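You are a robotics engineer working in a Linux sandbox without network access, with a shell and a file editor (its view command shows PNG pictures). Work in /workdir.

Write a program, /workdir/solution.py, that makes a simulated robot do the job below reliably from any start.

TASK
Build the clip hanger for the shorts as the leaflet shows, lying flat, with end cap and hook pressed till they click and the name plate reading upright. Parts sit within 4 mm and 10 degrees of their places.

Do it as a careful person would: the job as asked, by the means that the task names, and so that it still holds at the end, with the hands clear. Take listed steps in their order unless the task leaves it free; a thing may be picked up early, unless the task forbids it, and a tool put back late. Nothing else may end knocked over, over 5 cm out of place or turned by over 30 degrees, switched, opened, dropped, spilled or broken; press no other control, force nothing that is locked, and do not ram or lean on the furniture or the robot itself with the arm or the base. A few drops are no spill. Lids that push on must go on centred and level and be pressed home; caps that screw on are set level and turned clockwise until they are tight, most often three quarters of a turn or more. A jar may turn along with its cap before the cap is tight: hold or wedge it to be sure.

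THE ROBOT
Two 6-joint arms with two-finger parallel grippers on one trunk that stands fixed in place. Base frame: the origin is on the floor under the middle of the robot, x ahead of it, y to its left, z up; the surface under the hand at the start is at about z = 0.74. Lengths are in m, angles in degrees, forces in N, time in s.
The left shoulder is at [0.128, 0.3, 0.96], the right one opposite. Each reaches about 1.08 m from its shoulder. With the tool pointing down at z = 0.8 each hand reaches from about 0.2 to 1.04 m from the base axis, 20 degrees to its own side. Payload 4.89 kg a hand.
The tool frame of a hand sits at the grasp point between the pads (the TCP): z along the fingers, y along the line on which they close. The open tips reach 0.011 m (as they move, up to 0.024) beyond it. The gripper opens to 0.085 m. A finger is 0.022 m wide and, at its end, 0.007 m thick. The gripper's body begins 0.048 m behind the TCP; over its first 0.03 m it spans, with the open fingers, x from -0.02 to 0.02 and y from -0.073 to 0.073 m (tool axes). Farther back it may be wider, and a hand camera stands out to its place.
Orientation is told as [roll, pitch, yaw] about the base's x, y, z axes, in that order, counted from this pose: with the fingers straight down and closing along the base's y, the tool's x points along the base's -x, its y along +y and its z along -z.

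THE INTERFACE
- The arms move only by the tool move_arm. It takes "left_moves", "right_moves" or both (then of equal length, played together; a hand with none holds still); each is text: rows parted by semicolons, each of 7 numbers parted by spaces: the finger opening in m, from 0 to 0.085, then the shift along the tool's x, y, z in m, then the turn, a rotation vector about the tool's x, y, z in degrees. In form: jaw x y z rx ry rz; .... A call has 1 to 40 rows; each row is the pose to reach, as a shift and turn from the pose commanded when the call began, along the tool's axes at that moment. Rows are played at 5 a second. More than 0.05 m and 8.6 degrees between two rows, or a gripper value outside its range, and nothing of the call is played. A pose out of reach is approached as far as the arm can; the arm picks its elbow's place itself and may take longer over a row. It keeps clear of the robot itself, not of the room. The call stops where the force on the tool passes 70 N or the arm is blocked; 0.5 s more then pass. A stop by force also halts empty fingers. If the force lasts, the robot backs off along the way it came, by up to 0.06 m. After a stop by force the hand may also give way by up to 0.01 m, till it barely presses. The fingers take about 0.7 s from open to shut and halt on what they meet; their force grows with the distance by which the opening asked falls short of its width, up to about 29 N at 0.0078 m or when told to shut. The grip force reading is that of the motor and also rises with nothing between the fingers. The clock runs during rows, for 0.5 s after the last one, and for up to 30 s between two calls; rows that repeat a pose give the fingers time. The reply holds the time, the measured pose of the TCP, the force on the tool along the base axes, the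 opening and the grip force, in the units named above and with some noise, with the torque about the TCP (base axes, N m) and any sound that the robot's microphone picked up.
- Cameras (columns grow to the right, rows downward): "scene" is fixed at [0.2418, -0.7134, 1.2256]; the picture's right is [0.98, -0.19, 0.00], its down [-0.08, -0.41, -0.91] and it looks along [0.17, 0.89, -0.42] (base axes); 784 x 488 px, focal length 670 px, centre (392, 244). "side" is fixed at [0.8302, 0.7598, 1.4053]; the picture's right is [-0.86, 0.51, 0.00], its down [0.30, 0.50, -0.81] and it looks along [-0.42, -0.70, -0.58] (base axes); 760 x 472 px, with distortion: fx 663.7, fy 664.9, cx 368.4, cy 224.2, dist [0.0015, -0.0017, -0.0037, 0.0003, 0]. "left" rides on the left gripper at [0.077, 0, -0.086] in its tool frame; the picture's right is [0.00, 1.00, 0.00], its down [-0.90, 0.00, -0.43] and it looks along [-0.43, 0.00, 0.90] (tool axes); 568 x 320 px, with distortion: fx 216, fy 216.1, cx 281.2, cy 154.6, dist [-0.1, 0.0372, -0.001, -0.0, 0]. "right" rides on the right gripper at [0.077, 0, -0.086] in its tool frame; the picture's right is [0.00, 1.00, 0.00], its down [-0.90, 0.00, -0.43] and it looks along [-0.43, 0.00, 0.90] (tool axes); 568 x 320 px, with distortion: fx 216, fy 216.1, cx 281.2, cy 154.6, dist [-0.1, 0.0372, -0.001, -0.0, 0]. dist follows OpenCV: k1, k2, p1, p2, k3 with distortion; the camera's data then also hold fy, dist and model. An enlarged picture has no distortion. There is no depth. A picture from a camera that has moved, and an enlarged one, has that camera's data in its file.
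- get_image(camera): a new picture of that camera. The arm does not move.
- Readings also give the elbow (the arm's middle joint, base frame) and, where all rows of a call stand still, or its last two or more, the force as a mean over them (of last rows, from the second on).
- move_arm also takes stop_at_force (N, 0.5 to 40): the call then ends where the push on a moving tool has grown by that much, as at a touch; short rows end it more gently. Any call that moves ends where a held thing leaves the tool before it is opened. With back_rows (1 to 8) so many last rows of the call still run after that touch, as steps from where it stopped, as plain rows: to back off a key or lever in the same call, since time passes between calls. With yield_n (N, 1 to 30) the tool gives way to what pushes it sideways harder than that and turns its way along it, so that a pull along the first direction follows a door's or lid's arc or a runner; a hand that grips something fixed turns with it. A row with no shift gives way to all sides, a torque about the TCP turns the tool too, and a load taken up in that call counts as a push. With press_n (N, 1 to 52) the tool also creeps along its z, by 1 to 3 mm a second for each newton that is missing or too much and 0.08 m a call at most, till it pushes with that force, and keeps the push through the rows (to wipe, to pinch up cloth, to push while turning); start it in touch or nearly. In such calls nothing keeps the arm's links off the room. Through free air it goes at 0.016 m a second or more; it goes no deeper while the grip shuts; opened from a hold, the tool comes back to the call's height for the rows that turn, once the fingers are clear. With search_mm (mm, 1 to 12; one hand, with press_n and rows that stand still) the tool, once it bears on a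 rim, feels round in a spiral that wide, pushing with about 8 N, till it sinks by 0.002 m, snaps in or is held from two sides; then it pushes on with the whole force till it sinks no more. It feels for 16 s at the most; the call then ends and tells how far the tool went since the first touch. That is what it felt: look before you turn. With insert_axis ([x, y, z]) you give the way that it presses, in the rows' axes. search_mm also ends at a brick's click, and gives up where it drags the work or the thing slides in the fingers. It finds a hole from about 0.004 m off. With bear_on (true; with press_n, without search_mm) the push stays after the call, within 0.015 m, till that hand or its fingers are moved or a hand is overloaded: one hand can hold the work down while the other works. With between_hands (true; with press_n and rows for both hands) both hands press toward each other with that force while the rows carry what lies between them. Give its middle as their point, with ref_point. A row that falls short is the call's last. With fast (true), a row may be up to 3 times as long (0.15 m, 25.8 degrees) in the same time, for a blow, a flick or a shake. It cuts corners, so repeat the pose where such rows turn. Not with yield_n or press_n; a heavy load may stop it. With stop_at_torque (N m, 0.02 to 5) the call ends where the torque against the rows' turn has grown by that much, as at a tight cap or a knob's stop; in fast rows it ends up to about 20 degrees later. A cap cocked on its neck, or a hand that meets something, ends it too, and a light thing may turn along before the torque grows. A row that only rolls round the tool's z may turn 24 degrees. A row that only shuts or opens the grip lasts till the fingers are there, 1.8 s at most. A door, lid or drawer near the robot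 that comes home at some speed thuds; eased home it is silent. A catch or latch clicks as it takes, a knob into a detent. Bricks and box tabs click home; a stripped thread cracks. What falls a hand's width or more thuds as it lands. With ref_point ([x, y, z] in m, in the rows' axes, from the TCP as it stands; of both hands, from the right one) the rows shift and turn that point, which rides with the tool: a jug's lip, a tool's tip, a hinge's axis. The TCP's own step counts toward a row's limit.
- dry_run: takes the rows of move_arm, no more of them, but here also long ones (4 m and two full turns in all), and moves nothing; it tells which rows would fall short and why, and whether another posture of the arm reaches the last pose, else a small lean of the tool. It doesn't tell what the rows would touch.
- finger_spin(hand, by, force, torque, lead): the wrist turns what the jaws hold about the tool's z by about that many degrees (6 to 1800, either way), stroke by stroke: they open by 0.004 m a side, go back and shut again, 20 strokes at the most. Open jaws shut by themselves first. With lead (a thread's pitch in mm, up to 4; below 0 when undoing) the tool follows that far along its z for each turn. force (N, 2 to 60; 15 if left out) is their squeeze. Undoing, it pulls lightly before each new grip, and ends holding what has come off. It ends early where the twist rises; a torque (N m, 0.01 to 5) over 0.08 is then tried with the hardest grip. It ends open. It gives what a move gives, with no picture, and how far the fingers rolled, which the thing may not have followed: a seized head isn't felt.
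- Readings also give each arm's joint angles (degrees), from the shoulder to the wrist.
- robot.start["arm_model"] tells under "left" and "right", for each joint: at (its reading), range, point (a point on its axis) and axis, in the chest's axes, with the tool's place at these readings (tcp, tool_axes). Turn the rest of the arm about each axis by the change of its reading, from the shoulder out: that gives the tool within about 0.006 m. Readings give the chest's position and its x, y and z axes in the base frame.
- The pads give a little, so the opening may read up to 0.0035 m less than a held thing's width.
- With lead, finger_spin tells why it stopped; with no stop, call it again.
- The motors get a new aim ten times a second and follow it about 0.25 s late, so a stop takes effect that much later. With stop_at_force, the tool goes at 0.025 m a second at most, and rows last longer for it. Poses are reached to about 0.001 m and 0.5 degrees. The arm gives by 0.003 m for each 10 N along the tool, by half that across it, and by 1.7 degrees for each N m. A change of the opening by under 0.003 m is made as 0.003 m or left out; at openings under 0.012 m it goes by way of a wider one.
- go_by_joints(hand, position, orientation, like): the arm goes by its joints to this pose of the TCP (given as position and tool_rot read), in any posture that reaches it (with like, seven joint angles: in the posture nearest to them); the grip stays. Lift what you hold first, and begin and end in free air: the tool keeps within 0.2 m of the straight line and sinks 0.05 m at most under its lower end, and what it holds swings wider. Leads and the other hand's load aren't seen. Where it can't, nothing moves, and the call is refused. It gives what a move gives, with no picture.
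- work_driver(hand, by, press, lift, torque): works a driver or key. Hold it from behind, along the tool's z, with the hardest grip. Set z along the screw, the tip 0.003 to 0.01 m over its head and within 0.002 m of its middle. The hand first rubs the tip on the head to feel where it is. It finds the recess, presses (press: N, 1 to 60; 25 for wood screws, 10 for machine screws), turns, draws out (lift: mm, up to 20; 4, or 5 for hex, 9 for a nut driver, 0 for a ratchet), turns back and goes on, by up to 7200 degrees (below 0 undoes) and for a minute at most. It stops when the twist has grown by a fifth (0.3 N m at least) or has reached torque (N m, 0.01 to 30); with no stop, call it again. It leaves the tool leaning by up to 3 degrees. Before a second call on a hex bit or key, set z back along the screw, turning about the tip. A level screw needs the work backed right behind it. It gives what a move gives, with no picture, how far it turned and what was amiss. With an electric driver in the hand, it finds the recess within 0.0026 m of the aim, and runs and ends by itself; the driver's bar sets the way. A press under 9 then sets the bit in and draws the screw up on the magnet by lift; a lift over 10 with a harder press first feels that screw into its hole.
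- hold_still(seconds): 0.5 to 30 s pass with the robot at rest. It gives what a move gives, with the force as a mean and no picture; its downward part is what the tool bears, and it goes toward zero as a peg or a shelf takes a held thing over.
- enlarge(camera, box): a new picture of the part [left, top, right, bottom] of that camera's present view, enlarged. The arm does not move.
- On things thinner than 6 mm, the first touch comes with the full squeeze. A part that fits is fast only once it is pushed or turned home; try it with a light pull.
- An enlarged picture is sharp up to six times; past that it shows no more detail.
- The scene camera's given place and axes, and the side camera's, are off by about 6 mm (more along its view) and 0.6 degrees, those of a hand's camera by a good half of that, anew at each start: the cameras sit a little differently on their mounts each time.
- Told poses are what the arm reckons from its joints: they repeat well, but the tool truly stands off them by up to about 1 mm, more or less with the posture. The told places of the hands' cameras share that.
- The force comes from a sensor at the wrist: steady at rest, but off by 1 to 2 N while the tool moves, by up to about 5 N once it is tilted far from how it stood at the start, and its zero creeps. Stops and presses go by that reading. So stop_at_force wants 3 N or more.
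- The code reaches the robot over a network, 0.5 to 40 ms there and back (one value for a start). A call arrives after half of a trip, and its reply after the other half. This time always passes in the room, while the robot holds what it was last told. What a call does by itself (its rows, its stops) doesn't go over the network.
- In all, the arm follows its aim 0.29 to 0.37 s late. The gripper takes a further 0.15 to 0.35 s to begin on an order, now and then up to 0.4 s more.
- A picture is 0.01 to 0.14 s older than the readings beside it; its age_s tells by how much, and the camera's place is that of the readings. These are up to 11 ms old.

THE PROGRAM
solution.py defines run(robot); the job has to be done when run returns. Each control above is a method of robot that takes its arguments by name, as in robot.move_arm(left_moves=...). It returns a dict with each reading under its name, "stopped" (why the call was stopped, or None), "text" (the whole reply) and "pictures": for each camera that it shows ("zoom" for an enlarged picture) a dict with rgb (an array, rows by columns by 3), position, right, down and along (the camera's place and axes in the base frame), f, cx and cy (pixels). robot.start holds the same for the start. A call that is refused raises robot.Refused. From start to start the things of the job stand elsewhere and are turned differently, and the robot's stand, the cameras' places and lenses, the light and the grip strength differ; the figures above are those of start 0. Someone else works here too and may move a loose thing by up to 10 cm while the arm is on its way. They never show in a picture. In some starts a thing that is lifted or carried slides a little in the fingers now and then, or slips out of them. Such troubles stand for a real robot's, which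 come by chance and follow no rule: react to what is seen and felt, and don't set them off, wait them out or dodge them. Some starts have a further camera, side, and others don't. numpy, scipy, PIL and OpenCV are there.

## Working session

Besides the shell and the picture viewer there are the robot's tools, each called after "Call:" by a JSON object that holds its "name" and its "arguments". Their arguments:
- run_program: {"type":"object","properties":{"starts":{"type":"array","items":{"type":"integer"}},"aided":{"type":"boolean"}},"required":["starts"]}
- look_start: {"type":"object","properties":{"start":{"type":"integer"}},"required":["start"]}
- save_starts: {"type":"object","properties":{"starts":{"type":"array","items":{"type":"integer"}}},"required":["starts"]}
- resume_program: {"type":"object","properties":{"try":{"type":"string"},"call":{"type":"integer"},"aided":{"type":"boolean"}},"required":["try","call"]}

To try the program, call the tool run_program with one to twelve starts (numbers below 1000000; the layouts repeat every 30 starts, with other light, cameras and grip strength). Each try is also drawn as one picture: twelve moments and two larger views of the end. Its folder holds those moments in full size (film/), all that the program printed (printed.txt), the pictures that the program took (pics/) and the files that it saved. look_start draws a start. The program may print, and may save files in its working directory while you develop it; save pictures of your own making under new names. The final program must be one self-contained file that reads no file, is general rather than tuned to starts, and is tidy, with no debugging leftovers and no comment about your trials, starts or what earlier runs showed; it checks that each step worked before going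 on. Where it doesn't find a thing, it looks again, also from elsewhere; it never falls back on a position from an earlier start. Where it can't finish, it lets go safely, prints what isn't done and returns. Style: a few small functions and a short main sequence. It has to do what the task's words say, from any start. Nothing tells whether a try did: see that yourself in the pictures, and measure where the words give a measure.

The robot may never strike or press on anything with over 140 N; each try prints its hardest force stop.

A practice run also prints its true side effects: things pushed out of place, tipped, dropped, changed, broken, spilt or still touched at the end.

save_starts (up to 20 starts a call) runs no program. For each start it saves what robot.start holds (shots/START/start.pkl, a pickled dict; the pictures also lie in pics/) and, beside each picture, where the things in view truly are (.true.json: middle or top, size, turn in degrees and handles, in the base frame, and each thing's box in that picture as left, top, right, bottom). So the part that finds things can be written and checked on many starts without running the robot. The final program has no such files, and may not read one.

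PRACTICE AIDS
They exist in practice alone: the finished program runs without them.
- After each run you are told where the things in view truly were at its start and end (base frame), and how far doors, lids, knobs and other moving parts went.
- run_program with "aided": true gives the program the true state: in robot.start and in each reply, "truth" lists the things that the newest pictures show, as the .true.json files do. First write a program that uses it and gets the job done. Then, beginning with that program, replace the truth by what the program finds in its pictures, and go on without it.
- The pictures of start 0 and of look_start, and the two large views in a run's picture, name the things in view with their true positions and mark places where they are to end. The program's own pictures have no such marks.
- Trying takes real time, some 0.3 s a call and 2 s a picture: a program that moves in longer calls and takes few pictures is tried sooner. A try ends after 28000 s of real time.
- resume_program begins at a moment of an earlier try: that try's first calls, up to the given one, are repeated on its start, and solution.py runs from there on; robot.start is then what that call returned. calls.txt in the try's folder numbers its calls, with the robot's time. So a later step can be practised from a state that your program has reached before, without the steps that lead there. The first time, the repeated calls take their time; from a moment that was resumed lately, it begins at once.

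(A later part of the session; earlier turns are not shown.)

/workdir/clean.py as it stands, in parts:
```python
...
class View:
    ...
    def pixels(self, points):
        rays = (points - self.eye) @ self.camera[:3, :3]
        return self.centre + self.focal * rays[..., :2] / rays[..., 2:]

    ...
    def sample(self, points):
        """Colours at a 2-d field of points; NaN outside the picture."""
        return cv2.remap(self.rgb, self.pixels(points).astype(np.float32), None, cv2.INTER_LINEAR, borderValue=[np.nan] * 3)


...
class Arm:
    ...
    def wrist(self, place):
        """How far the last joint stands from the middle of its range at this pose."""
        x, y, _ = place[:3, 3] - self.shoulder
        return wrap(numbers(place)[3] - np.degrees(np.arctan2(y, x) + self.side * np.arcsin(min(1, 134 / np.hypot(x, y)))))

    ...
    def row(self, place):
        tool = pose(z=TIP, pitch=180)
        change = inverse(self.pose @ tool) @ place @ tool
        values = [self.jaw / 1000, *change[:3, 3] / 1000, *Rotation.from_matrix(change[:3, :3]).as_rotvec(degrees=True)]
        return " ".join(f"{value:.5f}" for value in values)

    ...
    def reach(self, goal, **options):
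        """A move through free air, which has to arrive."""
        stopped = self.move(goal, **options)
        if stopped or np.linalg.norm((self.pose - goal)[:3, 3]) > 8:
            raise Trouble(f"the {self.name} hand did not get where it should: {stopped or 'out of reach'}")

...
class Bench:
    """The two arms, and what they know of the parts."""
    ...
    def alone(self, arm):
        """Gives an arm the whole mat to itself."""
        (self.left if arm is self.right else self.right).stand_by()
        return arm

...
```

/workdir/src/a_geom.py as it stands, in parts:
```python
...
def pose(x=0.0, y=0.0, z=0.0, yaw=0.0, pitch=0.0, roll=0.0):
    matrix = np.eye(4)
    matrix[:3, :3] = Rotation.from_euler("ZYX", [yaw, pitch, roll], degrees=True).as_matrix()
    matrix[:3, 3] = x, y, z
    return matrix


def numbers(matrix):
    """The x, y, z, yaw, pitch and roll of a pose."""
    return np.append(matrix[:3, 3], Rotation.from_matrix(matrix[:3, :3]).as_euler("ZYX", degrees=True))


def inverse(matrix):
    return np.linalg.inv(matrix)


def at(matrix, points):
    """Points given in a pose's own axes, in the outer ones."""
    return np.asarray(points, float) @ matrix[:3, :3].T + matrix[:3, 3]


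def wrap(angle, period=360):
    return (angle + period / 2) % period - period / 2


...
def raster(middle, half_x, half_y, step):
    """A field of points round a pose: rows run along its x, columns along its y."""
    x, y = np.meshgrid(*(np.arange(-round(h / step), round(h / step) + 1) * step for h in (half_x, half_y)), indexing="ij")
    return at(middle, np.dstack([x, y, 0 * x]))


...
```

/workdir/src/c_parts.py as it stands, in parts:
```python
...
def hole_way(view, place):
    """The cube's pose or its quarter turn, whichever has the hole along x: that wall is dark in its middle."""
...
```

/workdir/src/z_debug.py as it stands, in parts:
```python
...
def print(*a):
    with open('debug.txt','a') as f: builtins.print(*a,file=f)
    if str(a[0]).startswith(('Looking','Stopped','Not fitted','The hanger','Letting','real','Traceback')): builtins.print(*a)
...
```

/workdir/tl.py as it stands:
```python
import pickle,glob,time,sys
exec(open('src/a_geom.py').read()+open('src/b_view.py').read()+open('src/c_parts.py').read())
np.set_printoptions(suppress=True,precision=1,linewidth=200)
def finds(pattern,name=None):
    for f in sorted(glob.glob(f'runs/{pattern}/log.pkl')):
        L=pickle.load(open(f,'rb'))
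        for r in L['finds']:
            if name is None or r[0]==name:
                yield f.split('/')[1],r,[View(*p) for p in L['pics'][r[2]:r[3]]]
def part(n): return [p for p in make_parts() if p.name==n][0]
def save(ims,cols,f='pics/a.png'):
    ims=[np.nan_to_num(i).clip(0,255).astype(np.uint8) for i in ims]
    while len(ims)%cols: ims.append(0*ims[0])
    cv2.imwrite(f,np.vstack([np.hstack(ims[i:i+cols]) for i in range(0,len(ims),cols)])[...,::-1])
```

```bash
cd /workdir && grep -v "survey [a-z]" runs/021_start10/debug.txt | cut -c1-200 | sed -n '/press_cap/,$p' | tail -62 | head -44; grep -B6 -A3 "missed its" runs/021_start10/debug.txt | cut -c1-200
```

```text
      t325 right [ 449.8 -208.6  775.4   89.8    0.    -0. ] err [-0.12  0.6  -0.63  0.14 -0.   -0.1 ] F [-1.1 -0.5 -0.3] w 0.0  
      t327 right [ 449.8 -208.6  748.8   89.8    0.    -0. ] err [ 0.09 -0.2  -0.27  0.14 -0.   -0.1 ] F [-0.3 -0.9  0.3] w 0.0  
      t328 right [ 449.9 -202.6  748.8   89.8    0.    -0. ] err [-0.11 -0.18 -0.27  0.14 -0.   -0.1 ] F [-1.  -0.6 -0.1] w 0.0  
      t332 left [451.4 164.  749.   89.8   0.   -0. ] err [-0.   -0.42  0.8   0.14  0.2   0.  ] F [ 0.3 -0.1 -0.1] w 15.7  
      t334 left [451.3 152.  749.   89.8   0.   -0. ] err [-0.31  0.23  0.5   0.14  0.2   0.  ] F [ 0.5  0.6 -0.4] w 15.7  
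      t336 left [451.3 149.  749.   89.8   0.   -0. ] err [ 0.34 -0.28 -0.1  -0.36  0.1   0.  ] F [ 0.4  0.7 -0.7] w 15.7  
      t337 left [451.3 147.  749.   89.8   0.   -0. ] err [ 0.44 -0.19 -0.   -0.36  0.1   0.  ] F [ 0.6  1.  -0.3] w 15.7  
      t338 left [451.3 145.  749.   89.8   0.   -0. ] err [ 0.92  0.21 -0.1  -0.26 -0.1   0.  ] F [0.7 3.1 0.2] w 15.7  
      t339 left [451.3 143.  749.   89.8   0.   -0. ] err [ 2.3  -0.05  0.   -0.26 -0.3   0.1 ] F [0.  6.7 0.5] w 15.7  
      t341 left [451.3 141.  749.   89.8   0.   -0. ] err [ 3.29 -0.1  -0.3  -0.16 -0.5   0.  ] F [0.3 9.  0. ] w 15.7  
      t342 left [451.3 139.  749.   89.8   0.   -0. ] err [ 4.57 -0.5  -0.3  -0.16 -0.7   0.  ] F [ 0.3 12.2  0.5] w 15.7  
      t343 left [451.3 137.  749.   89.8   0.   -0. ] err [ 4.67 -0.47 -0.3  -0.16 -0.7   0.1 ] F [ 0.4 15.  -0.1] w 15.7 snap 
      t345 left [451.3 145.  749.   89.8   0.   -0. ] err [ 0.02  0.1  -0.3  -0.26 -0.1   0.  ] F [ 0.6  0.3 -0.4] w 15.7  
set_in cube t=350/348
  find frame (right) pic 42 sc 0.93 [489.9 -22.2 753.4  -0.3  -0.   -0. ] 0.97 | true [491. -22. 754.] yaw -90.0 tilt 90 z [746. 762.] | seat err 
  find cube (right) pic 43 sc 0.94 [ 530.4 -280.1  753.4   90.1   -0.     0. ] 1.00 | true [ 531. -281.  754.] yaw -180.0 tilt 90 z [746. 762.] | seat err 
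      t367 right [ 525.9 -280.1  748.4    0.1    0.     0. ] err [ 0.39 -0.11 -0.53 -0.19 -0.    0.1 ] F [-0.4 -0.8  0.1] w 26.2  
      t368 right [ 525.9 -280.1  748.4    0.1    0.     0. ] err [ 0.39 -0.11 -0.53 -0.19 -0.    0.1 ] F [-0.6 -1.   0.2] w 16.0  
      t378 right [553.5 -22.6 754.9 179.7   0.    0. ] err [ 0.86  0.63 -0.5   0.1   0.1   0.2 ] F [-1.1 -0.4  0.5] w 16.0  
      t380 right [553.5 -22.6 747.4 179.7   0.    0. ] err [ 0.36 -0.37  0.3   0.1   0.1   0.2 ] F [-0.5 -0.8  1.5] w 16.0  
  find cube (right) pic 45 sc 0.93 [548.8 -22.1 753.4  89.7   0.    0. ] 1.00 | true [549. -22. 754.] yaw 0.0 tilt 90 z [746. 762.] | seat err [ -0.6   0.4 -90. ]
Looking again: the cube is off its place
survey  t=395/354
set_in cube t=407/354
  find frame (right) pic 51 sc 0.93 [490.2 -22.2 753.4  -0.3  -0.   -0. ] 0.96 | true [491. -22. 754.] yaw -90.0 tilt 90 z [746. 762.] | seat err 
  find cube (right) pic 52 sc 0.93 [548.9 -22.2 753.4  90.   -0.   -0. ] 0.88 | true [549. -22. 754.] yaw 0.0 tilt 90 z [746. 762.] | seat err 
lay_aside cube t=421/354
      t426 right [548.9 -27.  748.4 -90.    0.    0. ] err [ 0.29  0.01 12.97 -0.07 -0.   -0.2 ] F [-1.1 -0.6  2. ] w 26.2  stopped in row 5 (right hand): the force on the tool changed by as muc
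Looking again: the right hand met something on its way down
survey  t=431/354
set_in cube t=443/354
  find frame (right) pic 58 sc 0.94 [489.9 -22.1 753.4  -0.3  -0.   -0. ] 0.95 | true [491. -22. 754.] yaw -90.0 tilt 90 z [746. 762.] | seat err 
  find cube (right) pic 59 sc 0.93 [549.  -21.8 753.4  89.5  -0.   -0. ] 0.95 | true [549. -22. 754.] yaw 0.0 tilt 90 z [746. 762.] | seat err 
lay_aside cube t=458/354
      t464 right [548.9 -26.6 748.4 -90.5   0.    0. ] err [ 0.07 -0.2  12.97  0.08 -0.    0.1 ] F [-0.9 -0.6  2. ] w 25.6  stopped in row 5 (right hand): the force on the tool changed by as muc
Looking again: the right hand met something on its way down
survey  t=468/354
set_in cube t=481/354
  find frame (right) pic 65 sc 0.93 [489.9 -22.3 753.4  -0.3  -0.   -0. ] 0.96 | true [491. -22. 754.] yaw -90.0 tilt 90 z [746. 762.] | seat err 
  find cube (right) pic 66 sc 0.94 [549.  -22.1 753.4  89.7   0.   -0. ] 0.84 | true [549. -22. 754.] yaw 0.0 tilt 90 z [746. 762.] | seat err 
      t499 right [553.5 -22.1 748.4  -0.3  -0.   -0. ] err [-0.08  0.01  0.57  0.12  0.3  -0.2 ] F [-0.9 -0.1  0.4] w 25.9  
      t501 right [553.5 -22.1 748.4  -0.3  -0.   -0. ] err [0.1  0.22 0.17 0.12 0.1  0.3 ] F [-0.5 -0.1  2.9] w 16.0  
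      t506 right [554.  -22.6 755.6  -0.3  -0.   -0. ] err [-0.32 -0.32 -0.   -0.32 -0.1  -0.2 ] F [-0.9 -1.   0.7] w 16.0  
      t508 right [554.  -22.6 748.1  -0.3  -0.   -0. ] err [-0.12  0.02  0.4  -0.32 -0.1  -0.1 ] F [-0.4 -0.4  1.5] w 16.0  
   survey cube 0.81 [ 458.1 -260.    90. ]
set_in sleeve t=60/30
  find frame (right) pic 17 sc 0.89 [489.2 -19.8 753.4   0.   -0.   -0. ] 0.95 | true [490. -20. 754.] yaw -90.0 tilt 90 z [746. 762.] | seat err 
  find sleeve (right) pic 18 sc 0.93 [366.4   9.8 753.4  90.    0.    0. ] 1.00 | true [367.  10. 754.] yaw 177.0 tilt 90 z [746. 762.] | seat err 
      t78 right [366.4   9.8 748.4  90.    0.    0. ] err [ 0.31  0.43 -0.13 -0.13  0.1   0.1 ] F [-0.5 -0.6  0.1] w 26.2  
      t80 right [366.4   9.8 748.4  90.    0.    0. ] err [ 0.31  0.43 -0.03 -0.13  0.1   0.1 ] F [-0.6 -0.4 -0.1] w 0.0  
Looking again: the right hand missed its grip
survey  t=86/30
   survey frame 0.89 [490. -22.   0.]
   survey rod 0.87 [312. -36.  90.]
```

```bash
cd /workdir && cat > t12.py <<'EOF'
from tl import *
ims=[]
np.set_printoptions(precision=2)
for run,r,views in finds(sys.argv[1],'cube'):
    if len(views)<2: continue
    P=r[5]; v=views[1]
    for k in range(4):
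        if at(inverse(P),v.eye)[0]>0 and at(inverse(P),v.eye)[1]>0: break
        P=P@pose(yaw=90)
    walls=[v.sample(raster(P@pose(yaw=y)@pose(8,pitch=90),6,6,0.5))[...,1] for y in (0,90)]
    rat=[np.median(w)/w[9:16,9:16].mean() for w in walls]
    ok=abs(wrap(numbers(r[5])[3]-r[7]['yaw']-90,180))<20
    if not ok or sorted(rat)[1]<1.25:
        print(run,r[2],np.round(rat,2),ok,at(inverse(P),v.eye))
        big=[v.sample(raster(P@pose(yaw=y)@pose(8,pitch=90),8,8,0.125)) for y in (0,90)]
        c=v.pixels(P[:3,3]).astype(int); crop=cv2.getRectSubPix(v.rgb,(129,129),tuple(map(float,c)))
        ims.append(np.hstack([crop]+big))
save(ims[:15],3)
EOF
python3 t12.py '021*'; python3 - <<'EOF'
import json,glob
for s in range(20):
    T={}
    for f in glob.glob(f'/workdir/shots/{s}/pics/*.true.json'):
        d=json.load(open(f)); d=d if isinstance(d,list) else d.get('things',d)
        for t in d: T.setdefault(t['name'],set()).add(tuple(t['centre'][:2]))
    print(s,T.get('wooden hanger frame'),T.get('waistband clip'),T.get('name plate'))
EOF
```

```text
021_start10 32 [1.2  0.99] True [ 74.8   71.19 151.16]
021_start10 43 [1.   1.12] False [ 71.5   70.61 151.07]
021_start10 45 [1.17 0.99] True [ 71.6   70.32 158.55]
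021_start10 52 [1.22 0.99] True [ 68.21  68.54 158.15]
021_start10 66 [1.3  1.01] False [ 68.6   67.94 157.95]
021_start11 43 [1.04 1.21] True [ 67.54  66.77 150.26]
021_start12 37 [1.11 1.02] True [ 74.68  65.8  165.55]
021_start13 32 [1.01 1.04] True [ 68.85  69.21 147.38]
021_start13 38 [1.   1.01] True [ 67.78  69.37 147.77]
021_start14 49 [1.02 1.03] True [ 66.02  66.17 164.67]
021_start16 37 [1.   1.22] True [ 71.05  68.4  150.01]
021_start8 32 [0.98 1.  ] True [ 75.42  64.16 155.15]
021_start8 49 [1.01 1.2 ] True [ 70.98  64.36 154.07]
0 {(0.44, 0.08)} {(0.226, -0.075), (0.373, 0.288)} {(0.577, -0.215)}
1 {(0.49, -0.02)} {(0.433, 0.311), (0.389, -0.377)} {(0.539, -0.333)}
2 {(0.49, 0.03)} {(0.305, 0.305), (0.659, -0.159)} {(0.476, -0.159)}
3 {(0.49, 0.03)} {(0.65, 0.167), (0.513, -0.199)} {(0.507, -0.305)}
4 {(0.59, -0.07)} {(0.733, -0.199), (0.643, 0.261)} {(0.693, -0.342)}
5 {(0.44, -0.02)} {(0.599, 0.293), (0.524, -0.229)} {(0.602, -0.178)}
6 {(0.49, -0.07)} {(0.595, -0.259), (0.558, 0.253)} {(0.665, -0.249)}
7 {(0.44, 0.03)} {(0.269, -0.271), (0.54, 0.152)} {(0.352, -0.168)}
8 {(0.49, 0.03)} {(0.321, 0.245), (0.518, -0.263)} {(0.643, -0.174)}
9 {(0.44, -0.02)} {(0.547, -0.007), (0.55, 0.283)} {(0.344, -0.24)}
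10 {(0.49, -0.02)} {(0.469, -0.204), (0.374, 0.336)} {(0.552, -0.232)}
11 None {(0.55, -0.209), (0.382, 0.187)} {(0.36, -0.274)}
12 {(0.54, -0.02)} {(0.642, -0.346), (0.532, 0.301)} {(0.421, -0.158)}
13 {(0.49, -0.02)} {(0.436, 0.291), (0.644, -0.189)} {(0.465, -0.301)}
14 {(0.54, -0.02)} {(0.365, 0.301), (0.488, -0.326)} {(0.68, -0.282)}
15 {(0.69, -0.07)} {(0.666, -0.352), (0.777, 0.271)} {(0.593, -0.352)}
16 {(0.44, -0.07)} {(0.355, -0.344), (0.584, 0.242)} {(0.551, -0.25)}
17 {(0.49, -0.07)} {(0.564, -0.363), (0.348, 0.126)} {(0.453, -0.247)}
18 {(0.49, 0.03)} {(0.528, -0.298), (0.634, 0.322)} {(0.432, -0.296)}
19 {(0.49, -0.02)} {(0.664, 0.126), (0.59, -0.294)} {(0.428, -0.317)}
```

View /workdir/pics/a.png

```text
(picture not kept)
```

```bash
cd /workdir && grep -v "survey [a-z]" runs/021_start13/debug.txt | cut -c1-190 | awk '/^      t/{c++; if(c>5) next} !/^      t/{c=0} {print}' | head -130
```

```text
left mount [-1.61, -0.55, 1.58, 0.33, -0.05, 0.13] mat [480.0, -22.0, 746.89, -0.19, 0.0, 0.0]
right mount [-1.08, -0.15, 3.87, 0.21, 0.21, -0.05] mat [480.0, -22.0, 745.54, -0.04, 0.0, 0.0]
survey  t=45/30
set_in sleeve t=58/30
  find frame (right) pic 17 sc 0.86 [489.5 -20.  753.5   0.   -0.   -0. ] 0.89 | true [490. -20. 754.] yaw -90.0 tilt 90 z [746. 762.] | seat err 
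  find sleeve (right) pic 18 sc 0.93 [366.8   9.7 753.5  90.   -0.   -0. ] 1.00 | true [367.  10. 754.] yaw 177.0 tilt 90 z [746. 762.] | seat err 
      t77 right [366.8   9.7 748.5  90.   -0.   -0. ] err [-0.14 -0.26  0.06 -0.15  0.    0.  ] F [-0.3 -0.2  0.2] w 25.5  
      t79 right [366.8   9.7 748.5  90.   -0.   -0. ] err [-0.14 -0.26  0.16 -0.15  0.    0.  ] F [-0.1  0.3  0.9] w 15.6  
      t84 right [449.5 -20.1 755.7  90.    0.   -0. ] err [ 0.47 -0.11  0.1  -0.22 -0.1   0.3 ] F [-0.1 -0.4 -0.1] w 15.2  
      t85 right [449.5 -20.1 748.2  90.    0.   -0. ] err [ 0.43 -0.41  0.5  -0.12 -0.    0.3 ] F [0.6 0.2 0.4] w 15.2  
  find sleeve (right) pic 19 sc 0.95 [449.8 -19.7 753.5  89.8  -0.   -0. ] 1.00 | true [450. -20. 754.] yaw 178.0 tilt 90 z [746. 762.] | seat err [ 0.3 -0.3 -0.2]
set_in right clip t=92/30
  find frame (right) pic 20 sc 0.87 [489.8 -20.  753.5  -0.   -0.   -0. ] 0.95 | true [490. -20. 754.] yaw -90.0 tilt 90 z [746. 762.] | seat err 
  find right clip (right) pic 21 sc 0.97 [ 626.  -252.9  753.5   64.5   -0.    -0. ] 0.87 | true [ 626. -253.  754.] yaw -26.0 tilt 0 z [746. 762.] | seat err 
      t103 right [ 618.6 -268.3  748.5   64.5   -0.    -0. ] err [0.13 0.01 0.16 0.03 0.1  0.  ] F [ 0.9 -0.3  0.7] w 32.3  
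      t105 right [ 618.6 -268.3  748.5   64.5   -0.    -0. ] err [ 0.13  0.23 -0.84  0.03  0.1   0.  ] F [ 0.7 -0.3  0.5] w 22.0  
      t112 right [ 422.9 -143.   754.7   -0.    -0.    -0. ] err [ 0.17  0.13  0.2   0.01 -0.1   0.  ] F [-0.2 -0.3 -0.1] w 22.0  
      t113 right [ 422.9 -143.   747.2   -0.    -0.    -0. ] err [-0.03 -0.07  4.6   0.01 -0.1   0.  ] F [ 0.3 -0.6  0.1] w 22.0  stopped in row 3 (right hand): the force on the tool changed
  find right clip (right) pic 22 sc 0.98 [ 440.2 -143.3  753.5    0.    -0.     0. ] 0.91 | true [ 440. -143.  754.] yaw -90.0 tilt 0 z [746. 762.] | seat err [ 0.4 -0.2  0.1]
set_in left clip t=117/30
  find frame (left) pic 23 sc 0.89 [489.4 -20.4 754.9  -0.1  -0.   -0. ] 0.87 | true [490. -20. 754.] yaw -90.0 tilt 90 z [746. 762.] | seat err 
  find left clip (left) pic 24 sc 0.96 [437.1 290.2 754.9 147.9  -0.   -0. ] 0.97 | true [436. 291. 754.] yaw 58.0 tilt 0 z [746. 762.] | seat err 
      t137 left [451.5 281.1 749.9 147.9  -0.   -0. ] err [-0.37  0.11  0.01 -0.1  -0.1   0.2 ] F [-0.2  0.1  0.3] w 31.9  
      t138 left [451.5 281.1 749.9 147.9  -0.   -0. ] err [-0.42  0.2   0.01 -0.1  -0.1   0.2 ] F [-0.2  0.2  0.3] w 22.0  
Looking again: the left hand lost its load
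survey  t=121/145
set_in left clip t=157/145
  find frame (left) pic 29 sc 0.89 [489.7 -20.4 754.9  -0.1  -0.   -0. ] 0.88 | true [490. -20. 754.] yaw -90.0 tilt 90 z [746. 762.] | seat err 
  find left clip (left) pic 30 sc 0.97 [435.4 270.7 754.9 119.2  -0.   -0. ] 0.97 | true [435. 271. 754.] yaw 30.0 tilt 0 z [746. 762.] | seat err 
      t184 left [443.7 255.9 749.9 119.2  -0.   -0. ] err [ 0.31 -0.11  0.01  0.34 -0.1   0.1 ] F [-0.3  0.  -0.2] w 31.7  
      t185 left [443.7 255.9 749.9 119.2  -0.   -0. ] err [ 0.23 -0.06  0.01  0.34 -0.1   0.1 ] F [-0.2 -0.4 -0.1] w 22.0  
      t193 left [423.1 102.7 756.9  -0.1  -0.   -0. ] err [ 0.49  0.25  0.    0.01 -0.3  -0.1 ] F [-0.8 -0.4 -0.3] w 22.0  
      t195 left [423.1 102.7 749.4  -0.1  -0.   -0. ] err [ 0.45  0.15  0.2   0.01 -0.2  -0.1 ] F [-0.1 -0.2  0.6] w 22.0  
  find left clip (left) pic 31 sc 0.98 [441.2 102.9 754.9  -0.3  -0.    0. ] 0.97 | true [441. 103. 754.] yaw -90.0 tilt 0 z [746. 762.] | seat err [ 1.3  0.2 -0.2]
  find cube (right) pic 32 sc 0.92 [ 460.2 -259.8  753.5   90.    -0.     0. ] 1.00 | true [ 460. -260.  754.] yaw -90.0 tilt 90 z [746. 762.] | seat err 
lay_aside cube t=208/203
      t211 right [ 455.4 -259.8  748.5   -0.     0.     0. ] err [ 0.17 -0.35  0.36  0.01  0.2  -0.  ] F [-0.4 -0.1  0.4] w 25.5  
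      t213 right [ 455.4 -259.8  748.5   -0.     0.     0. ] err [ 0.27 -0.25  0.36  0.01  0.2  -0.  ] F [-0.4  0.   0.5] w 16.1  
Looking again: the right hand lost its load
survey  t=217/203
  find cube (right) pic 38 sc 0.82 [ 442.3 -258.9  753.5  174.     0.     0. ] 1.00 | true [ 442. -259.  754.] yaw -96.0 tilt 0 z [746. 762.] | seat err 
lay_aside cube t=243/203
      t247 right [ 437.5 -258.4  748.5   -6.    -0.    -0. ] err [-0.19 -0.07  0.36 -0.17 -0.2   0.  ] F [-0.2 -0.3  0.6] w 25.5  
      t248 right [ 437.5 -258.4  748.5   -6.    -0.    -0. ] err [-0.32 -0.18 -0.64 -0.17 -0.1   0.  ] F [-0.3 -0.3  0.3] w 16.1  
      t254 right [ 369.8 -256.8  755.9  -90.     0.     0. ] err [0.02 0.11 0.2  0.2  0.2  0.1 ] F [ 0.1 -0.2  0.6] w 16.1  
      t256 right [ 369.8 -256.8  747.4  -90.     0.     0. ] err [-0.08  0.07  0.    0.2   0.2   0.  ] F [0.3 0.1 1.4] w 16.1  stopped in row 4 (right hand): the force on the tool changed by
  find name plate (right) pic 40 sc 0.81 [ 465.2 -300.9  751.5   46.5    0.    -0. ] 1.00 | true [ 465. -301.  752.] yaw 47.0 tilt 0 z [746. 758.] | seat err 
lay_aside name plate t=262/203
      t267 right [ 465.2 -300.9  751.5   46.5    0.    -0. ] err [ 0.24  0.2  -0.14  0.06 -0.   -0.1 ] F [ 0.1 -0.3 -0.2] w 24.9  
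      t268 right [ 465.2 -300.9  751.5   46.5    0.    -0. ] err [ 0.24  0.2  -0.24  0.06 -0.   -0.1 ] F [-0.4 -0.3  0. ] w 14.7  
      t273 right [ 529.8 -301.8  759.3   90.     0.     0. ] err [-0.44 -0.37  0.2   0.1   0.1   0.3 ] F [-0.2 -0.3  0.4] w 14.7  
      t275 right [ 529.8 -301.8  750.8   90.     0.     0. ] err [ 0.04 -0.03  0.5   0.1  -0.1  -0.3 ] F [-0.1  0.3  0.7] w 14.7  stopped in row 4 (right hand): the force on the tool changed
thread rod t=277/203
  find frame (right) pic 41 sc 0.92 [489.7 -19.9 753.5   0.1  -0.    0. ] 0.87 | true [490. -20. 754.] yaw -90.0 tilt 90 z [746. 762.] | seat err 
  find sleeve (right) pic 42 sc 0.90 [449.7 -19.6 753.5  89.9  -0.   -0. ] 0.96 | true [450. -20. 754.] yaw -179.0 tilt 90 z [746. 762.] | seat err [ 0.4  0.  -0.2]
  find right clip (right) pic 43 sc 0.97 [ 440.1 -142.9  753.5    0.    -0.     0. ] 0.92 | true [ 440. -143.  754.] yaw -90.0 tilt 0 z [746. 762.] | seat err [ 0.2  0.  -0. ]
  find left clip (right) pic 44 sc 0.98 [440.7 103.3 753.5  -0.1  -0.    0. ] 0.97 | true [441. 103. 754.] yaw -90.0 tilt 0 z [746. 762.] | seat err [ 1.2  0.3 -0.2]
  find rod (right) pic 45 sc 0.75 [312.  -66.8 758.5 -90.   -0.   -0. ] 0.74 [312.  -93.7 759.3 -90.1  -0.    0.1] 0.77 | true [312. -40. 759.] yaw -180.0 tilt 90 z [752. 766.] | seat err 
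      t300 right [312.1 -19.8 753.  -90.   -0.   -0. ] err [-0.08  0.49 -0.04 -0.06 -0.1   0.1 ] F [-0.1 -0.7  0. ] w 22.0  
      t302 right [312.1 -19.8 753.  -90.   -0.   -0. ] err [-0.18  0.49 -0.04 -0.06 -0.1   0.1 ] F [ 0.1 -0.3  0.2] w 5.5  
      t312 left [469.6 124.  776.9   0.1  -0.    0. ] err [-0.46 -0.1  -0.29  0.04  0.    0.1 ] F [-0.9  0.5  0. ] w 0.0  
      t314 left [469.6 124.  764.5   0.1  -0.    0. ] err [-0.26 -0.1  -0.64  0.04  0.    0.1 ] F [-0.5  0.2 -0.1] w 0.0  
      t316 left [469.5 124.  764.4   0.1  -0.    0. ] err [-0.38 -0.27 -1.95  0.03  0.    0.07] F [-3.4  1.6 13.6] w 0.0  
Looking again: the part does not go in
      t401 right [312.1 -19.8 761.  -90.   -0.   -0. ] err [0.38 0.17 0.06 0.14 0.   0.3 ] F [-0.6  0.3 -0.7] w 5.5  
      t403 right [312.1 -19.8 752.5 -90.   -0.   -0. ] err [-0.06  0.27  1.36  0.14  0.1   0.3 ] F [-0.1  0.1 -0.7] w 5.5  stopped in row 4 (right hand): the force on the tool changed by as 
survey  t=409/393
thread rod t=421/393
  find frame (right) pic 51 sc 0.93 [485.4   2.6 753.5  -0.7  -0.   -0. ] 0.88 | true [486.   3. 754.] yaw -91.0 tilt 90 z [746. 762.] | seat err 
  find sleeve (right) pic 52 sc 0.90 [447.2   1.2 753.5  89.3  -0.    0. ] 0.96 | true [447.   1. 754.] yaw 174.0 tilt 90 z [746. 762.] | seat err [-1.9 -1.8 -0. ]
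Looking again: the sleeve is off its place
survey  t=442/393
set_in sleeve t=454/393
  find frame (right) pic 57 sc 0.93 [485.5   2.9 753.5  -0.7  -0.   -0. ] 0.88 | true [486.   3. 754.] yaw -91.0 tilt 90 z [746. 762.] | seat err 
  find sleeve (right) pic 58 sc 0.90 [447.    1.5 753.5  89.2  -0.    0. ] 0.97 | true [447.   1. 754.] yaw 174.0 tilt 90 z [746. 762.] | seat err 
      t477 right [447.    1.5 748.5  89.2  -0.    0. ] err [-0.51 -0.32  0.26  0.16  0.2  -0.1 ] F [-0.5  0.1  0.7] w 26.4  
      t478 right [447.    1.5 748.5  89.2  -0.    0. ] err [-0.51 -0.32  0.36  0.16  0.2  -0.1 ] F [-0.5 -0.5  0.5] w 15.6  
      t483 right [445.5   2.9 755.9  89.3   0.   -0. ] err [-0.01 -0.8   8.4   0.09 -0.    0.2 ] F [-1.5  0.6 -0.8] w 15.2  stopped in row 4 (right hand): the force on the tool changed by as
      t486 right [445.5   2.1 755.9  89.3   0.   -0. ] err [ 0.03 -0.12  8.1   0.09  0.1  -0.3 ] F [-0.5  0.1  0. ] w 15.2  stopped in row 3 (right hand): the force on the tool changed by as
      t489 right [446.3   2.9 755.9  89.3   0.   -0. ] err [ 0.52  0.51  8.   -0.41 -0.1   0.2 ] F [-0.8  0.1 -0.3] w 15.2  stopped in row 3 (right hand): the force on the tool changed by as
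  find sleeve (right) pic 59 sc 0.92 [445.5   1.  753.5  89.5  -0.   -0. ] 0.97 | true [446.   1. 754.] yaw 174.0 tilt 90 z [746. 762.] | seat err [-2.4  0.   0.2]
Looking again: the sleeve is off its place
survey  t=523/393
set_in sleeve t=535/393
  find frame (right) pic 64 sc 0.92 [485.6   2.5 753.5  -0.6  -0.   -0. ] 0.91 | true [486.   2. 754.] yaw -91.0 tilt 90 z [746. 762.] | seat err 
  find sleeve (right) pic 65 sc 0.90 [445.3   1.1 753.5  89.4  -0.    0. ] 0.96 | true [446.   1. 754.] yaw 174.0 tilt 90 z [746. 762.] | seat err 
      t557 right [445.3   1.1 748.5  89.4  -0.    0. ] err [ 0.12  0.06 -0.44  0.25 -0.1   0.1 ] F [-0.4  0.6 -0.4] w 26.0  
      t558 right [445.3   1.1 748.5  89.4  -0.    0. ] err [ 0.12  0.06 -0.34  0.25 -0.1   0.1 ] F [-0.7  0.4 -0.2] w 15.6  
      t563 right [445.6   3.1 755.2  89.4   0.   -0. ] err [-0.   -0.36  9.3  -0.06  0.3   0.1 ] F [-0.9  0.2 -0.4] w 15.6  stopped in row 5 (right hand): the force on the tool changed by as
      t566 right [445.6   2.3 755.2  89.4   0.   -0. ] err [ 0.5  -0.25  8.4  -0.06 -0.2  -0.1 ] F [-1.6 -0.2 -0.6] w 15.6  stopped in row 3 (right hand): the force on the tool changed by as
      t569 right [446.4   3.1 755.2  89.4   0.   -0. ] err [-0.4   0.55  7.7   0.44 -0.2  -0.1 ] F [-0.8  0.5 -0.4] w 15.2  stopped in row 3 (right hand): the force on the tool changed by as
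  find sleeve (right) pic 66 sc 0.92 [444.7   2.1 753.5  89.2  -0.   -0. ] 0.95 | true [445.   2. 754.] yaw 174.0 tilt 90 z [746. 762.] | seat err [-0.9  0.9 -0.1]
thread rod t=590/393
  find frame (right) pic 67 sc 0.92 [485.5   2.4 753.5  -0.6  -0.   -0. ] 0.87 | true [486.   2. 754.] yaw -91.0 tilt 90 z [746. 762.] | seat err 
  find sleeve (right) pic 68 sc 0.92 [444.7   2.3 753.5  89.2  -0.   -0. ] 0.93 | true [445.   2. 754.] yaw 174.0 tilt 90 z [746. 762.] | seat err [-0.5  0.7 -0.1]
  find right clip (right) pic 69 sc 0.97 [ 435.4 -120.9  753.5   -0.2    0.     0. ] 0.92 | true [ 435. -121.  754.] yaw -91.0 tilt 0 z [746. 762.] | seat err [ 1.3 -0.8  0.4]
  find left clip (right) pic 70 sc 0.98 [440.2 125.9 753.5  -5.8  -0.    0. ] 0.96 | true [440. 126. 754.] yaw -96.0 tilt 0 z [746. 762.] | seat err [ 3.4  0.1 -5.2]
Looking again: the left clip is off its place
survey  t=605/393
set_in left clip t=616/393
  find frame (left) pic 75 sc 0.92 [485.5   2.  754.9  -0.7  -0.   -0. ] 0.87 | true [486.   2. 754.] yaw -91.0 tilt 90 z [746. 762.] | seat err 
  find left clip (left) pic 76 sc 0.97 [440.1 125.7 754.9  -6.   -0.    0. ] 0.93 | true [440. 126. 754.] yaw -96.0 tilt 0 z [746. 762.] | seat err 
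      t640 left [423.2 127.5 749.9  -6.   -0.    0. ] err [-0.12 -0.74  0.21 -0.02  0.    0.1 ] F [-0.4  0.3  0. ] w 32.3  
      t642 left [423.2 127.5 749.9  -6.   -0.    0. ] err [-0.13 -0.6   0.31 -0.02  0.    0.2 ] F [-0.4  0.6 -0.3] w 22.0  
Looking again: the left hand lost its load
survey  t=629/646
set_in left clip t=658/646
  find frame (left) pic 81 sc 0.92 [485.3   2.2 754.9  -0.8  -0.   -0. ] 0.89 | true [486.   2. 754.] yaw -91.0 tilt 90 z [746. 762.] | seat err 
  find left clip (left) pic 82 sc 0.97 [435.3 125.1 754.9  -4.5  -0.    0. ] 0.94 | true [435. 126. 754.] yaw -94.0 tilt 0 z [746. 762.] | seat err 
      t683 left [418.3 126.5 749.9  -4.5  -0.    0. ] err [ 0.17 -0.13  0.21  0.07  0.   -0.2 ] F [-0.5  0.2 -0.1] w 31.7  
      t685 left [418.3 126.5 749.9  -4.5  -0.    0. ] err [ 0.17 -0.13  0.31  0.07  0.   -0.2 ] F [-0.3  0.3 -0.2] w 22.0  
      t690 left [420.2 126.1 757.2  -0.8  -0.   -0. ] err [ 0.14  0.17 -0.2  -0.22  0.   -0.1 ] F [-0.7  0.6 -0.1] w 22.0  
      t691 left [420.2 126.1 749.7  -0.8  -0.   -0. ] err [ 0.72  0.39  0.4   0.28 -0.2   0.4 ] F [-0.1  0.3 -0.5] w 22.0  stopped in row 4 (left hand): the force on the tool changed by as m
  find left clip (left) pic 83 sc 0.97 [437.3 126.4 754.9  -1.    0.    0. ] 0.96 | true [437. 127. 754.] yaw -90.0 tilt 0 z [746. 762.] | seat err [ 0.3  0.5 -0.2]
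thread rod t=672/696
  find frame (right) pic 84 sc 0.94 [485.7   2.8 753.5  -0.7  -0.   -0. ] 0.87 | true [486.   2. 754.] yaw -91.0 tilt 90 z [746. 762.] | seat err 
  find sleeve (right) pic 85 sc 0.92 [444.3   2.2 753.5  89.2  -0.    0. ] 0.97 | true [445.   2. 754.] yaw 174.0 tilt 90 z [746. 762.] | seat err [-1.1  1.3 -0.1]
  find right clip (right) pic 86 sc 0.97 [ 435.6 -120.9  753.5   -0.2    0.     0. ] 0.96 | true [ 435. -121.  754.] yaw -91.0 tilt 0 z [746. 762.] | seat err [ 1.4 -1.3  0.5]
  find left clip (right) pic 87 sc 0.98 [437.2 126.7 753.5  -0.5  -0.    0. ] 0.97 | true [437. 127. 754.] yaw -90.0 tilt 0 z [746. 762.] | seat err [0.  0.3 0.1]
  find rod (right) pic 88 sc 0.84 [312.4 -62.8 758.5 -89.9  -0.   -0. ] 0.70 [312.4 -88.9 759.  -90.   -0.3  -0.1] 0.74 | true [312. -36. 759.] yaw -180.0 tilt 90 z [752. 766.] | seat err 
      t723 right [312.4 -15.8 753.  -89.9  -0.   -0. ] err [ 0.06 -0.31  0.16  0.21  0.   -0.1 ] F [-1.1  0.1 -0.8] w 22.4  
      t724 right [312.4 -15.8 753.  -89.9  -0.   -0. ] err [ 0.1  -0.41  0.06  0.11 -0.1  -0.1 ] F [-1.1  0.1  0.4] w 5.5  
      t735 left [467.4 147.1 776.9  -0.7  -0.   -0. ] err [ 0.11 -0.25  0.21  0.17  0.1   0.  ] F [-0.2  0.5 -0.2] w 0.0  
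      t736 left [467.4 147.1 764.5  -0.7  -0.   -0. ] err [ 0.31 -0.05 -0.04  0.17  0.1   0.  ] F [-0.5  0.2 -0.3] w 0.0  
      t738 left [467.4 147.  764.5  -0.6   0.   -0. ] err [ 0.56 -0.33 -2.43  0.12 -0.03 -0.  ] F [-3.3  1.6 11. ] w 0.0  
Looking again: the part does not go in
      t824 right [312.4 -15.8 761.  -89.9  -0.   -0. ] err [-0.36  0.38 -0.64 -0.19 -0.2   0.1 ] F [-0.8 -0.2 -0.3] w 5.5  
      t825 right [312.4 -15.8 752.5 -89.9  -0.   -0. ] err [-0.24  0.18  0.36 -0.19  0.    0.1 ] F [-0.3 -0.9  0.7] w 5.5  
survey  t=832/815
thread rod t=847/836
```

```bash
cd /workdir && cat > t17.py <<'EOF'
from tl import *
for run,r,views in finds('021_start10','cube'):
    P=r[5]; v=views[1]
    for k in range(4):
        if at(inverse(P),v.eye)[0]>0 and at(inverse(P),v.eye)[1]>0: break
        P=P@pose(yaw=90)
    out=[]
    for d in ((0,0),(.4,0),(-.4,0),(0,.4),(0,-.4)):
        walls=[v.sample(raster(pose(*d)@P@pose(yaw=y)@pose(8,pitch=90),6,6,0.5))[...,1] for y in (0,90)]
        out.append([round(float(np.median(w)/w[9:16,9:16].mean()),2) for w in walls])
    print(r[2],k,numbers(r[5]),numbers(hole_way(v,P))[3],out)
ims=[]
for run,r,views in finds('021_start13','rod'):
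    for v in views: ims.append(v.sample(raster(pose(312,-40,759),25,200,1/3)))
save(ims,1)
EOF
python3 t17.py; grep "survey rod\|find rod" runs/021_start13/debug.txt | cut -c1-150
```

```text
32 0 [ 459.8 -259.4  753.4  180.    -0.     0. ] 179.95173884711176 [[1.2, 0.99], [1.48, 0.99], [0.95, 0.99], [1.2, 0.99], [1.21, 1.01]]
43 0 [ 530.4 -280.1  753.4 -179.9   -0.    -0. ] -89.91221293086642 [[1.0, 1.12], [1.0, 1.1], [1.0, 1.16], [1.0, 1.34], [1.0, 0.92]]
45 0 [548.8 -22.1 753.4 -90.3  -0.   -0. ] -90.25959289931063 [[1.17, 0.99], [1.23, 1.0], [1.14, 0.99], [1.6, 0.99], [0.97, 0.99]]
52 0 [548.9 -22.2 753.4 -90.    0.    0. ] -90.03295075806578 [[1.22, 0.99], [1.26, 0.99], [1.21, 0.99], [1.66, 0.99], [1.02, 0.98]]
59 0 [549.  -21.8 753.4 -90.5   0.    0. ] -90.48108320412352 [[1.68, 1.0], [1.7, 1.01], [1.64, 1.0], [1.99, 1.0], [1.24, 1.0]]
66 3 [549.  -22.1 753.4  -0.3  -0.   -0. ] -90.32174341337621 [[1.3, 1.01], [1.36, 1.03], [1.27, 0.99], [1.73, 1.02], [1.0, 1.0]]
68 0 [549.2 -22.7 753.4 -89.9   0.   -0. ] -89.89343339549592 [[1.42, 1.0], [1.48, 1.01], [1.36, 1.01], [1.77, 1.01], [1.05, 0.99]]
75 0 [549.3 -22.6 753.4 -90.    0.   -0. ] -89.96160166733222 [[2.0, 1.0], [2.08, 1.0], [1.87, 1.0], [1.99, 1.0], [1.56, 1.0]]
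82 0 [549.1 -22.7 753.4 -90.1   0.   -0. ] -90.11852918004459 [[1.52, 1.01], [1.64, 1.02], [1.44, 1.0], [1.92, 1.01], [1.12, 1.01]]
   survey rod 0.88 [312.  -37.9  90. ]
   survey rod 0.81 [312.  -35.9  90. ]
   survey rod 0.81 [312.  -35.9  90. ]
  find rod (right) pic 45 sc 0.75 [312.  -66.8 758.5 -90.   -0.   -0. ] 0.74 [312.  -93.7 759.3 -90.1  -0.    0.1] 0.77 | true [312. -40. 759.] yaw -1
   survey rod 0.72 [312.  -33.9  90. ]
   survey rod 0.77 [312.  -33.9  90. ]
   survey rod 0.75 [312.  -33.9  90. ]
   survey rod 0.79 [312.  -33.9  90. ]
   survey rod 0.78 [312.  -33.9  90. ]
  find rod (right) pic 88 sc 0.84 [312.4 -62.8 758.5 -89.9  -0.   -0. ] 0.70 [312.4 -88.9 759.  -90.   -0.3  -0.1] 0.74 | true [312. -36. 759.] yaw -1
   survey rod 0.73 [312.  -29.9  90. ]
   survey rod 0.75 [312.  -29.9  90. ]
   survey rod 0.74 [314.  -29.9  90. ]
   survey rod 0.73 [312.  -29.9  90. ]
```

View /workdir/pics/a.png

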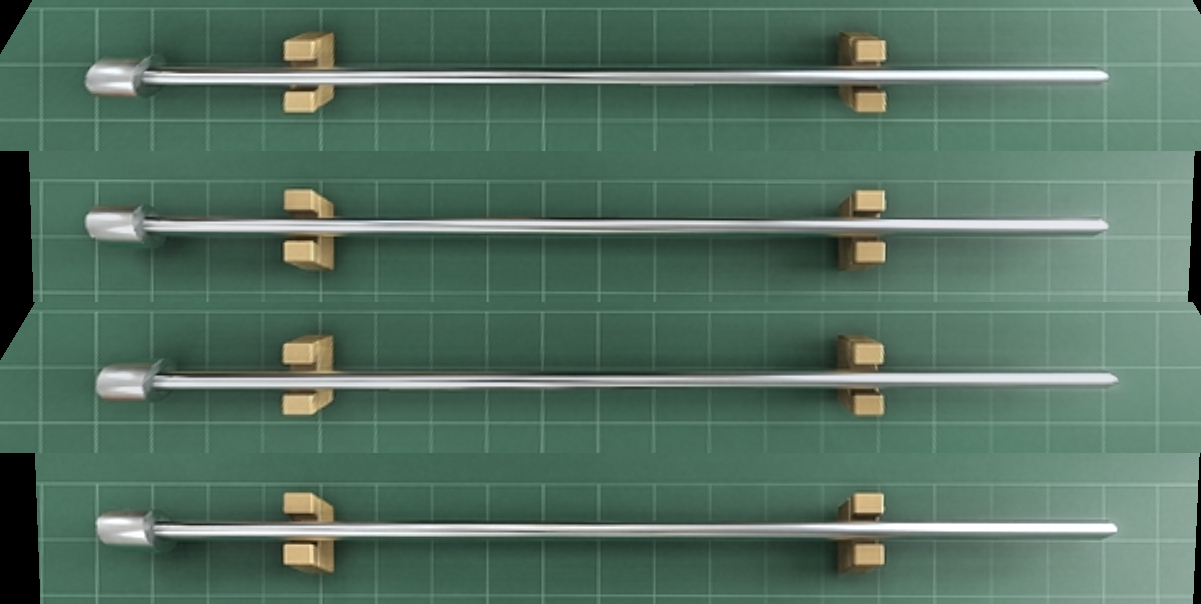

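```bash
cd /workdir && cat > src/t_reach.py <<'EOF'

def run(robot):
    bench = Bench(robot)
    arm = bench.alone(bench.right)
    arm.reach(pose(450,-200,800))
    def dry(arm,p):
        r = robot.dry_run(**{f"{arm.name}_moves": arm.row(p)})
        return r
    r = dry(arm,pose(500,-200,750)); print({k:v for k,v in r.items() if k!='pictures'})
    for p in (pose(267,-288,776,85),pose(267,-288,776,-95),pose(267,-288,750,85),pose(267,-288,750,-95),pose(950,100,750)):
        print(numbers(p).round(), round(arm.wrist(p)), dry(arm,p)['text'])
    for y in (-420,-340,-300,-260,-200,-140,-60,0,80,160):
        print(y, ' '.join(f"{x}:"+''.join('.' if 'short' in dry(arm,pose(x,y,750,yaw))['text'] else 'o' for yaw in (0,90,-90,170)) for x in (220,250,280,310,780,820,860,900,940)))
EOF
cat clean.py src/t_reach.py > solution.py
cat > t18.py <<'EOF'
from tl import *
from scipy.ndimage import gaussian_gradient_magnitude as ggm
np.set_printoptions(precision=2)
rows=[]
for run,r,views in finds('02[1]*','cube'):
    if len(views)<2: continue
    P=r[5]; v=views[1]
    for k in range(4):
        if at(inverse(P),v.eye)[0]>0 and at(inverse(P),v.eye)[1]>0: break
        P=P@pose(yaw=90)
    faces=[P@pose(pitch=90),P@pose(yaw=90,pitch=90),P]
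    e=[]
    for F in faces:
        w=np.log(v.sample(raster(F@pose(z=8),4.5,4.5,0.25))[...,0]+8)
        e.append(100*ggm(w,2).mean())
    true=2 if r[7]['tilt']<45 else 0 if abs(wrap(numbers(P)[3]-r[7]['yaw']-90,180))<20 else 1
    rows.append((e[true],max(x for i,x in enumerate(e) if i!=true)))
    if rows[-1][0]<3*rows[-1][1]: print(run,r[2],np.array(e),true)
rows=np.array(rows); print(len(rows),rows.min(axis=0),rows.max(axis=0),(rows[:,0]/rows[:,1]).min())
EOF
python3 t18.py
```

```text
021_start1 42 [0.78 2.04 0.13] 1
021_start11 40 [1.57 2.09 0.07] 1
021_start11 43 [1.32 1.58 0.08] 1
021_start12 39 [0.86 1.61 0.09] 1
021_start12 42 [1.08 1.34 0.06] 1
021_start14 49 [0.75 2.07 0.06] 1
021_start16 39 [0.78 2.01 0.1 ] 1
021_start2 59 [1.02 2.27 0.08] 1
021_start2 62 [0.83 2.4  0.08] 1
021_start8 51 [0.98 2.52 0.1 ] 1
021_start8 54 [0.79 2.03 0.09] 1
021_start9 45 [2.69 1.06 0.1 ] 0
43 [1.34 0.22] [6.87 1.57] 1.1972507
```

Call:
{"name": "run_program", "arguments": {"starts": [7]}}

```text
start 7: the program ran to its end; ended at 14 s after 368 calls; force stops 0; side effects: none; picture: runs/022_start7/film.png
truly, at the start (base frame, m): waistband clip middle [0.54, 0.152, 0.754], turned 136.0 degrees; waistband clip middle [0.269, -0.271, 0.754], turned -5.0 degrees; non-slip sleeve middle [0.317, 0.06, 0.754], turned -177.0 degrees; hanger rod middle [0.262, 0.01, 0.759], turned -180.0 degrees; size cube middle [0.41, -0.21, 0.754], turned -90.0 degrees; name plate middle [0.352, -0.168, 0.752], turned 95.0 degrees; rod end cap middle [0.322, 0.28, 0.753], turned 90.0 degrees; swivel hook middle [0.534, 0.27, 0.756], turned -90.0 degrees; wooden hanger frame middle [0.44, 0.03, 0.754], turned -90.0 degrees; clip hanger leaflet middle [0.767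, 0.038, 0.873], turned -90.0 degrees; green project board middle [0.432, 0.03, 0.75], turned -90.0 degrees
truly, at the end (base frame, m): waistband clip middle [0.54, 0.152, 0.754], turned 136.0 degrees; waistband clip middle [0.269, -0.271, 0.754], turned -5.0 degrees; non-slip sleeve middle [0.317, 0.06, 0.754], turned -177.0 degrees; hanger rod middle [0.262, 0.01, 0.759], turned -180.0 degrees; size cube middle [0.41, -0.21, 0.754], turned -90.0 degrees; name plate middle [0.352, -0.168, 0.752], turned 95.0 degrees; rod end cap middle [0.322, 0.28, 0.753], turned 90.0 degrees; swivel hook middle [0.534, 0.27, 0.756], turned -90.0 degrees; wooden hanger frame middle [0.44, 0.03, 0.754], turned -90.0 degrees; green project board middle [0.432, 0.03, 0.75], turned -90.0 degrees; clip hanger leaflet middle [0.767, 0.038, 0.873], turned -90.0 degrees
{'stopped': None, 'text': 'every row is in reach', 'every row is in reach': ''}
[ 267. -288.  776.   85.    0.    0.] 86 right hand would fall short: row 1 (row 1: the arm would meet the robot's body; short by 0.018 m and 7.0 degrees; no clear posture reaches the last pose from here; it does with the tool turned by [-1.0, -15.0, 0.0] degrees about the base axes)
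[ 267. -288.  776.  -95.    0.    0.] -94 right hand would fall short: row 1 (row 1: the arm would meet the robot's body; short by 0.018 m and 8.0 degrees; no clear posture reaches the last pose from here; it does with the tool turned by [1.0, 15.0, 0.0] degrees about the base axes)
[ 267. -288.  750.   85.    0.    0.] 86 right hand would fall short: row 1 (row 1: the arm would meet the robot's body; short by 0.026 m and 10.0 degrees; no clear posture reaches the last pose from here; it does with the tool turned by [-1.0, -15.0, 0.0] degrees about the base axes)
[ 267. -288.  750.  -95.    0.    0.] -94 right hand would fall short: row 1 (row 1: the arm would meet the robot's body; short by 0.026 m and 12.0 degrees; no clear posture reaches the last pose from here; it does with the tool turned by [1.0, 15.0, 0.0] degrees about the base axes)
[950. 100. 750.   0.   0.   0.] -23 right hand would fall short: row 1 (row 1: joint 3 at its end (1 is at the shoulder); short by 0.106 m and 0.0 degrees; no clear posture reaches the last pose from here)
-420 220:.... 250:.... 280:.... 310:.... 780:ooo. 820:ooo. 860:ooo. 900:ooo. 940:ooo.
-340 220:.... 250:.... 280:.... 310:.... 780:oooo 820:oooo 860:oooo 900:oooo 940:oooo
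-300 220:.... 250:.... 280:.... 310:oooo 780:oooo 820:oooo 860:oooo 900:oooo 940:oooo
-260 220:.... 250:.... 280:oooo 310:oooo 780:oooo 820:oooo 860:oooo 900:oooo 940:oooo
-200 220:oooo 250:oooo 280:oooo 310:oooo 780:oooo 820:oooo 860:oooo 900:oooo 940:oooo
-140 220:oooo 250:oooo 280:oooo 310:oooo 780:oooo 820:oooo 860:oooo 900:oooo 940:oooo
-60 220:oooo 250:oooo 280:oooo 310:oooo 780:oooo 820:oooo 860:oooo 900:oooo 940:....
0 220:oooo 250:oooo 280:oooo 310:oooo 780:oooo 820:oooo 860:oooo 900:.... 940:....
80 220:oooo 250:oooo 280:oooo 310:oooo 780:oooo 820:oooo 860:.... 900:.... 940:....
160 220:oooo 250:oooo 280:oooo 310:oooo 780:oooo 820:.... 860:.... 900:.... 940:....
```

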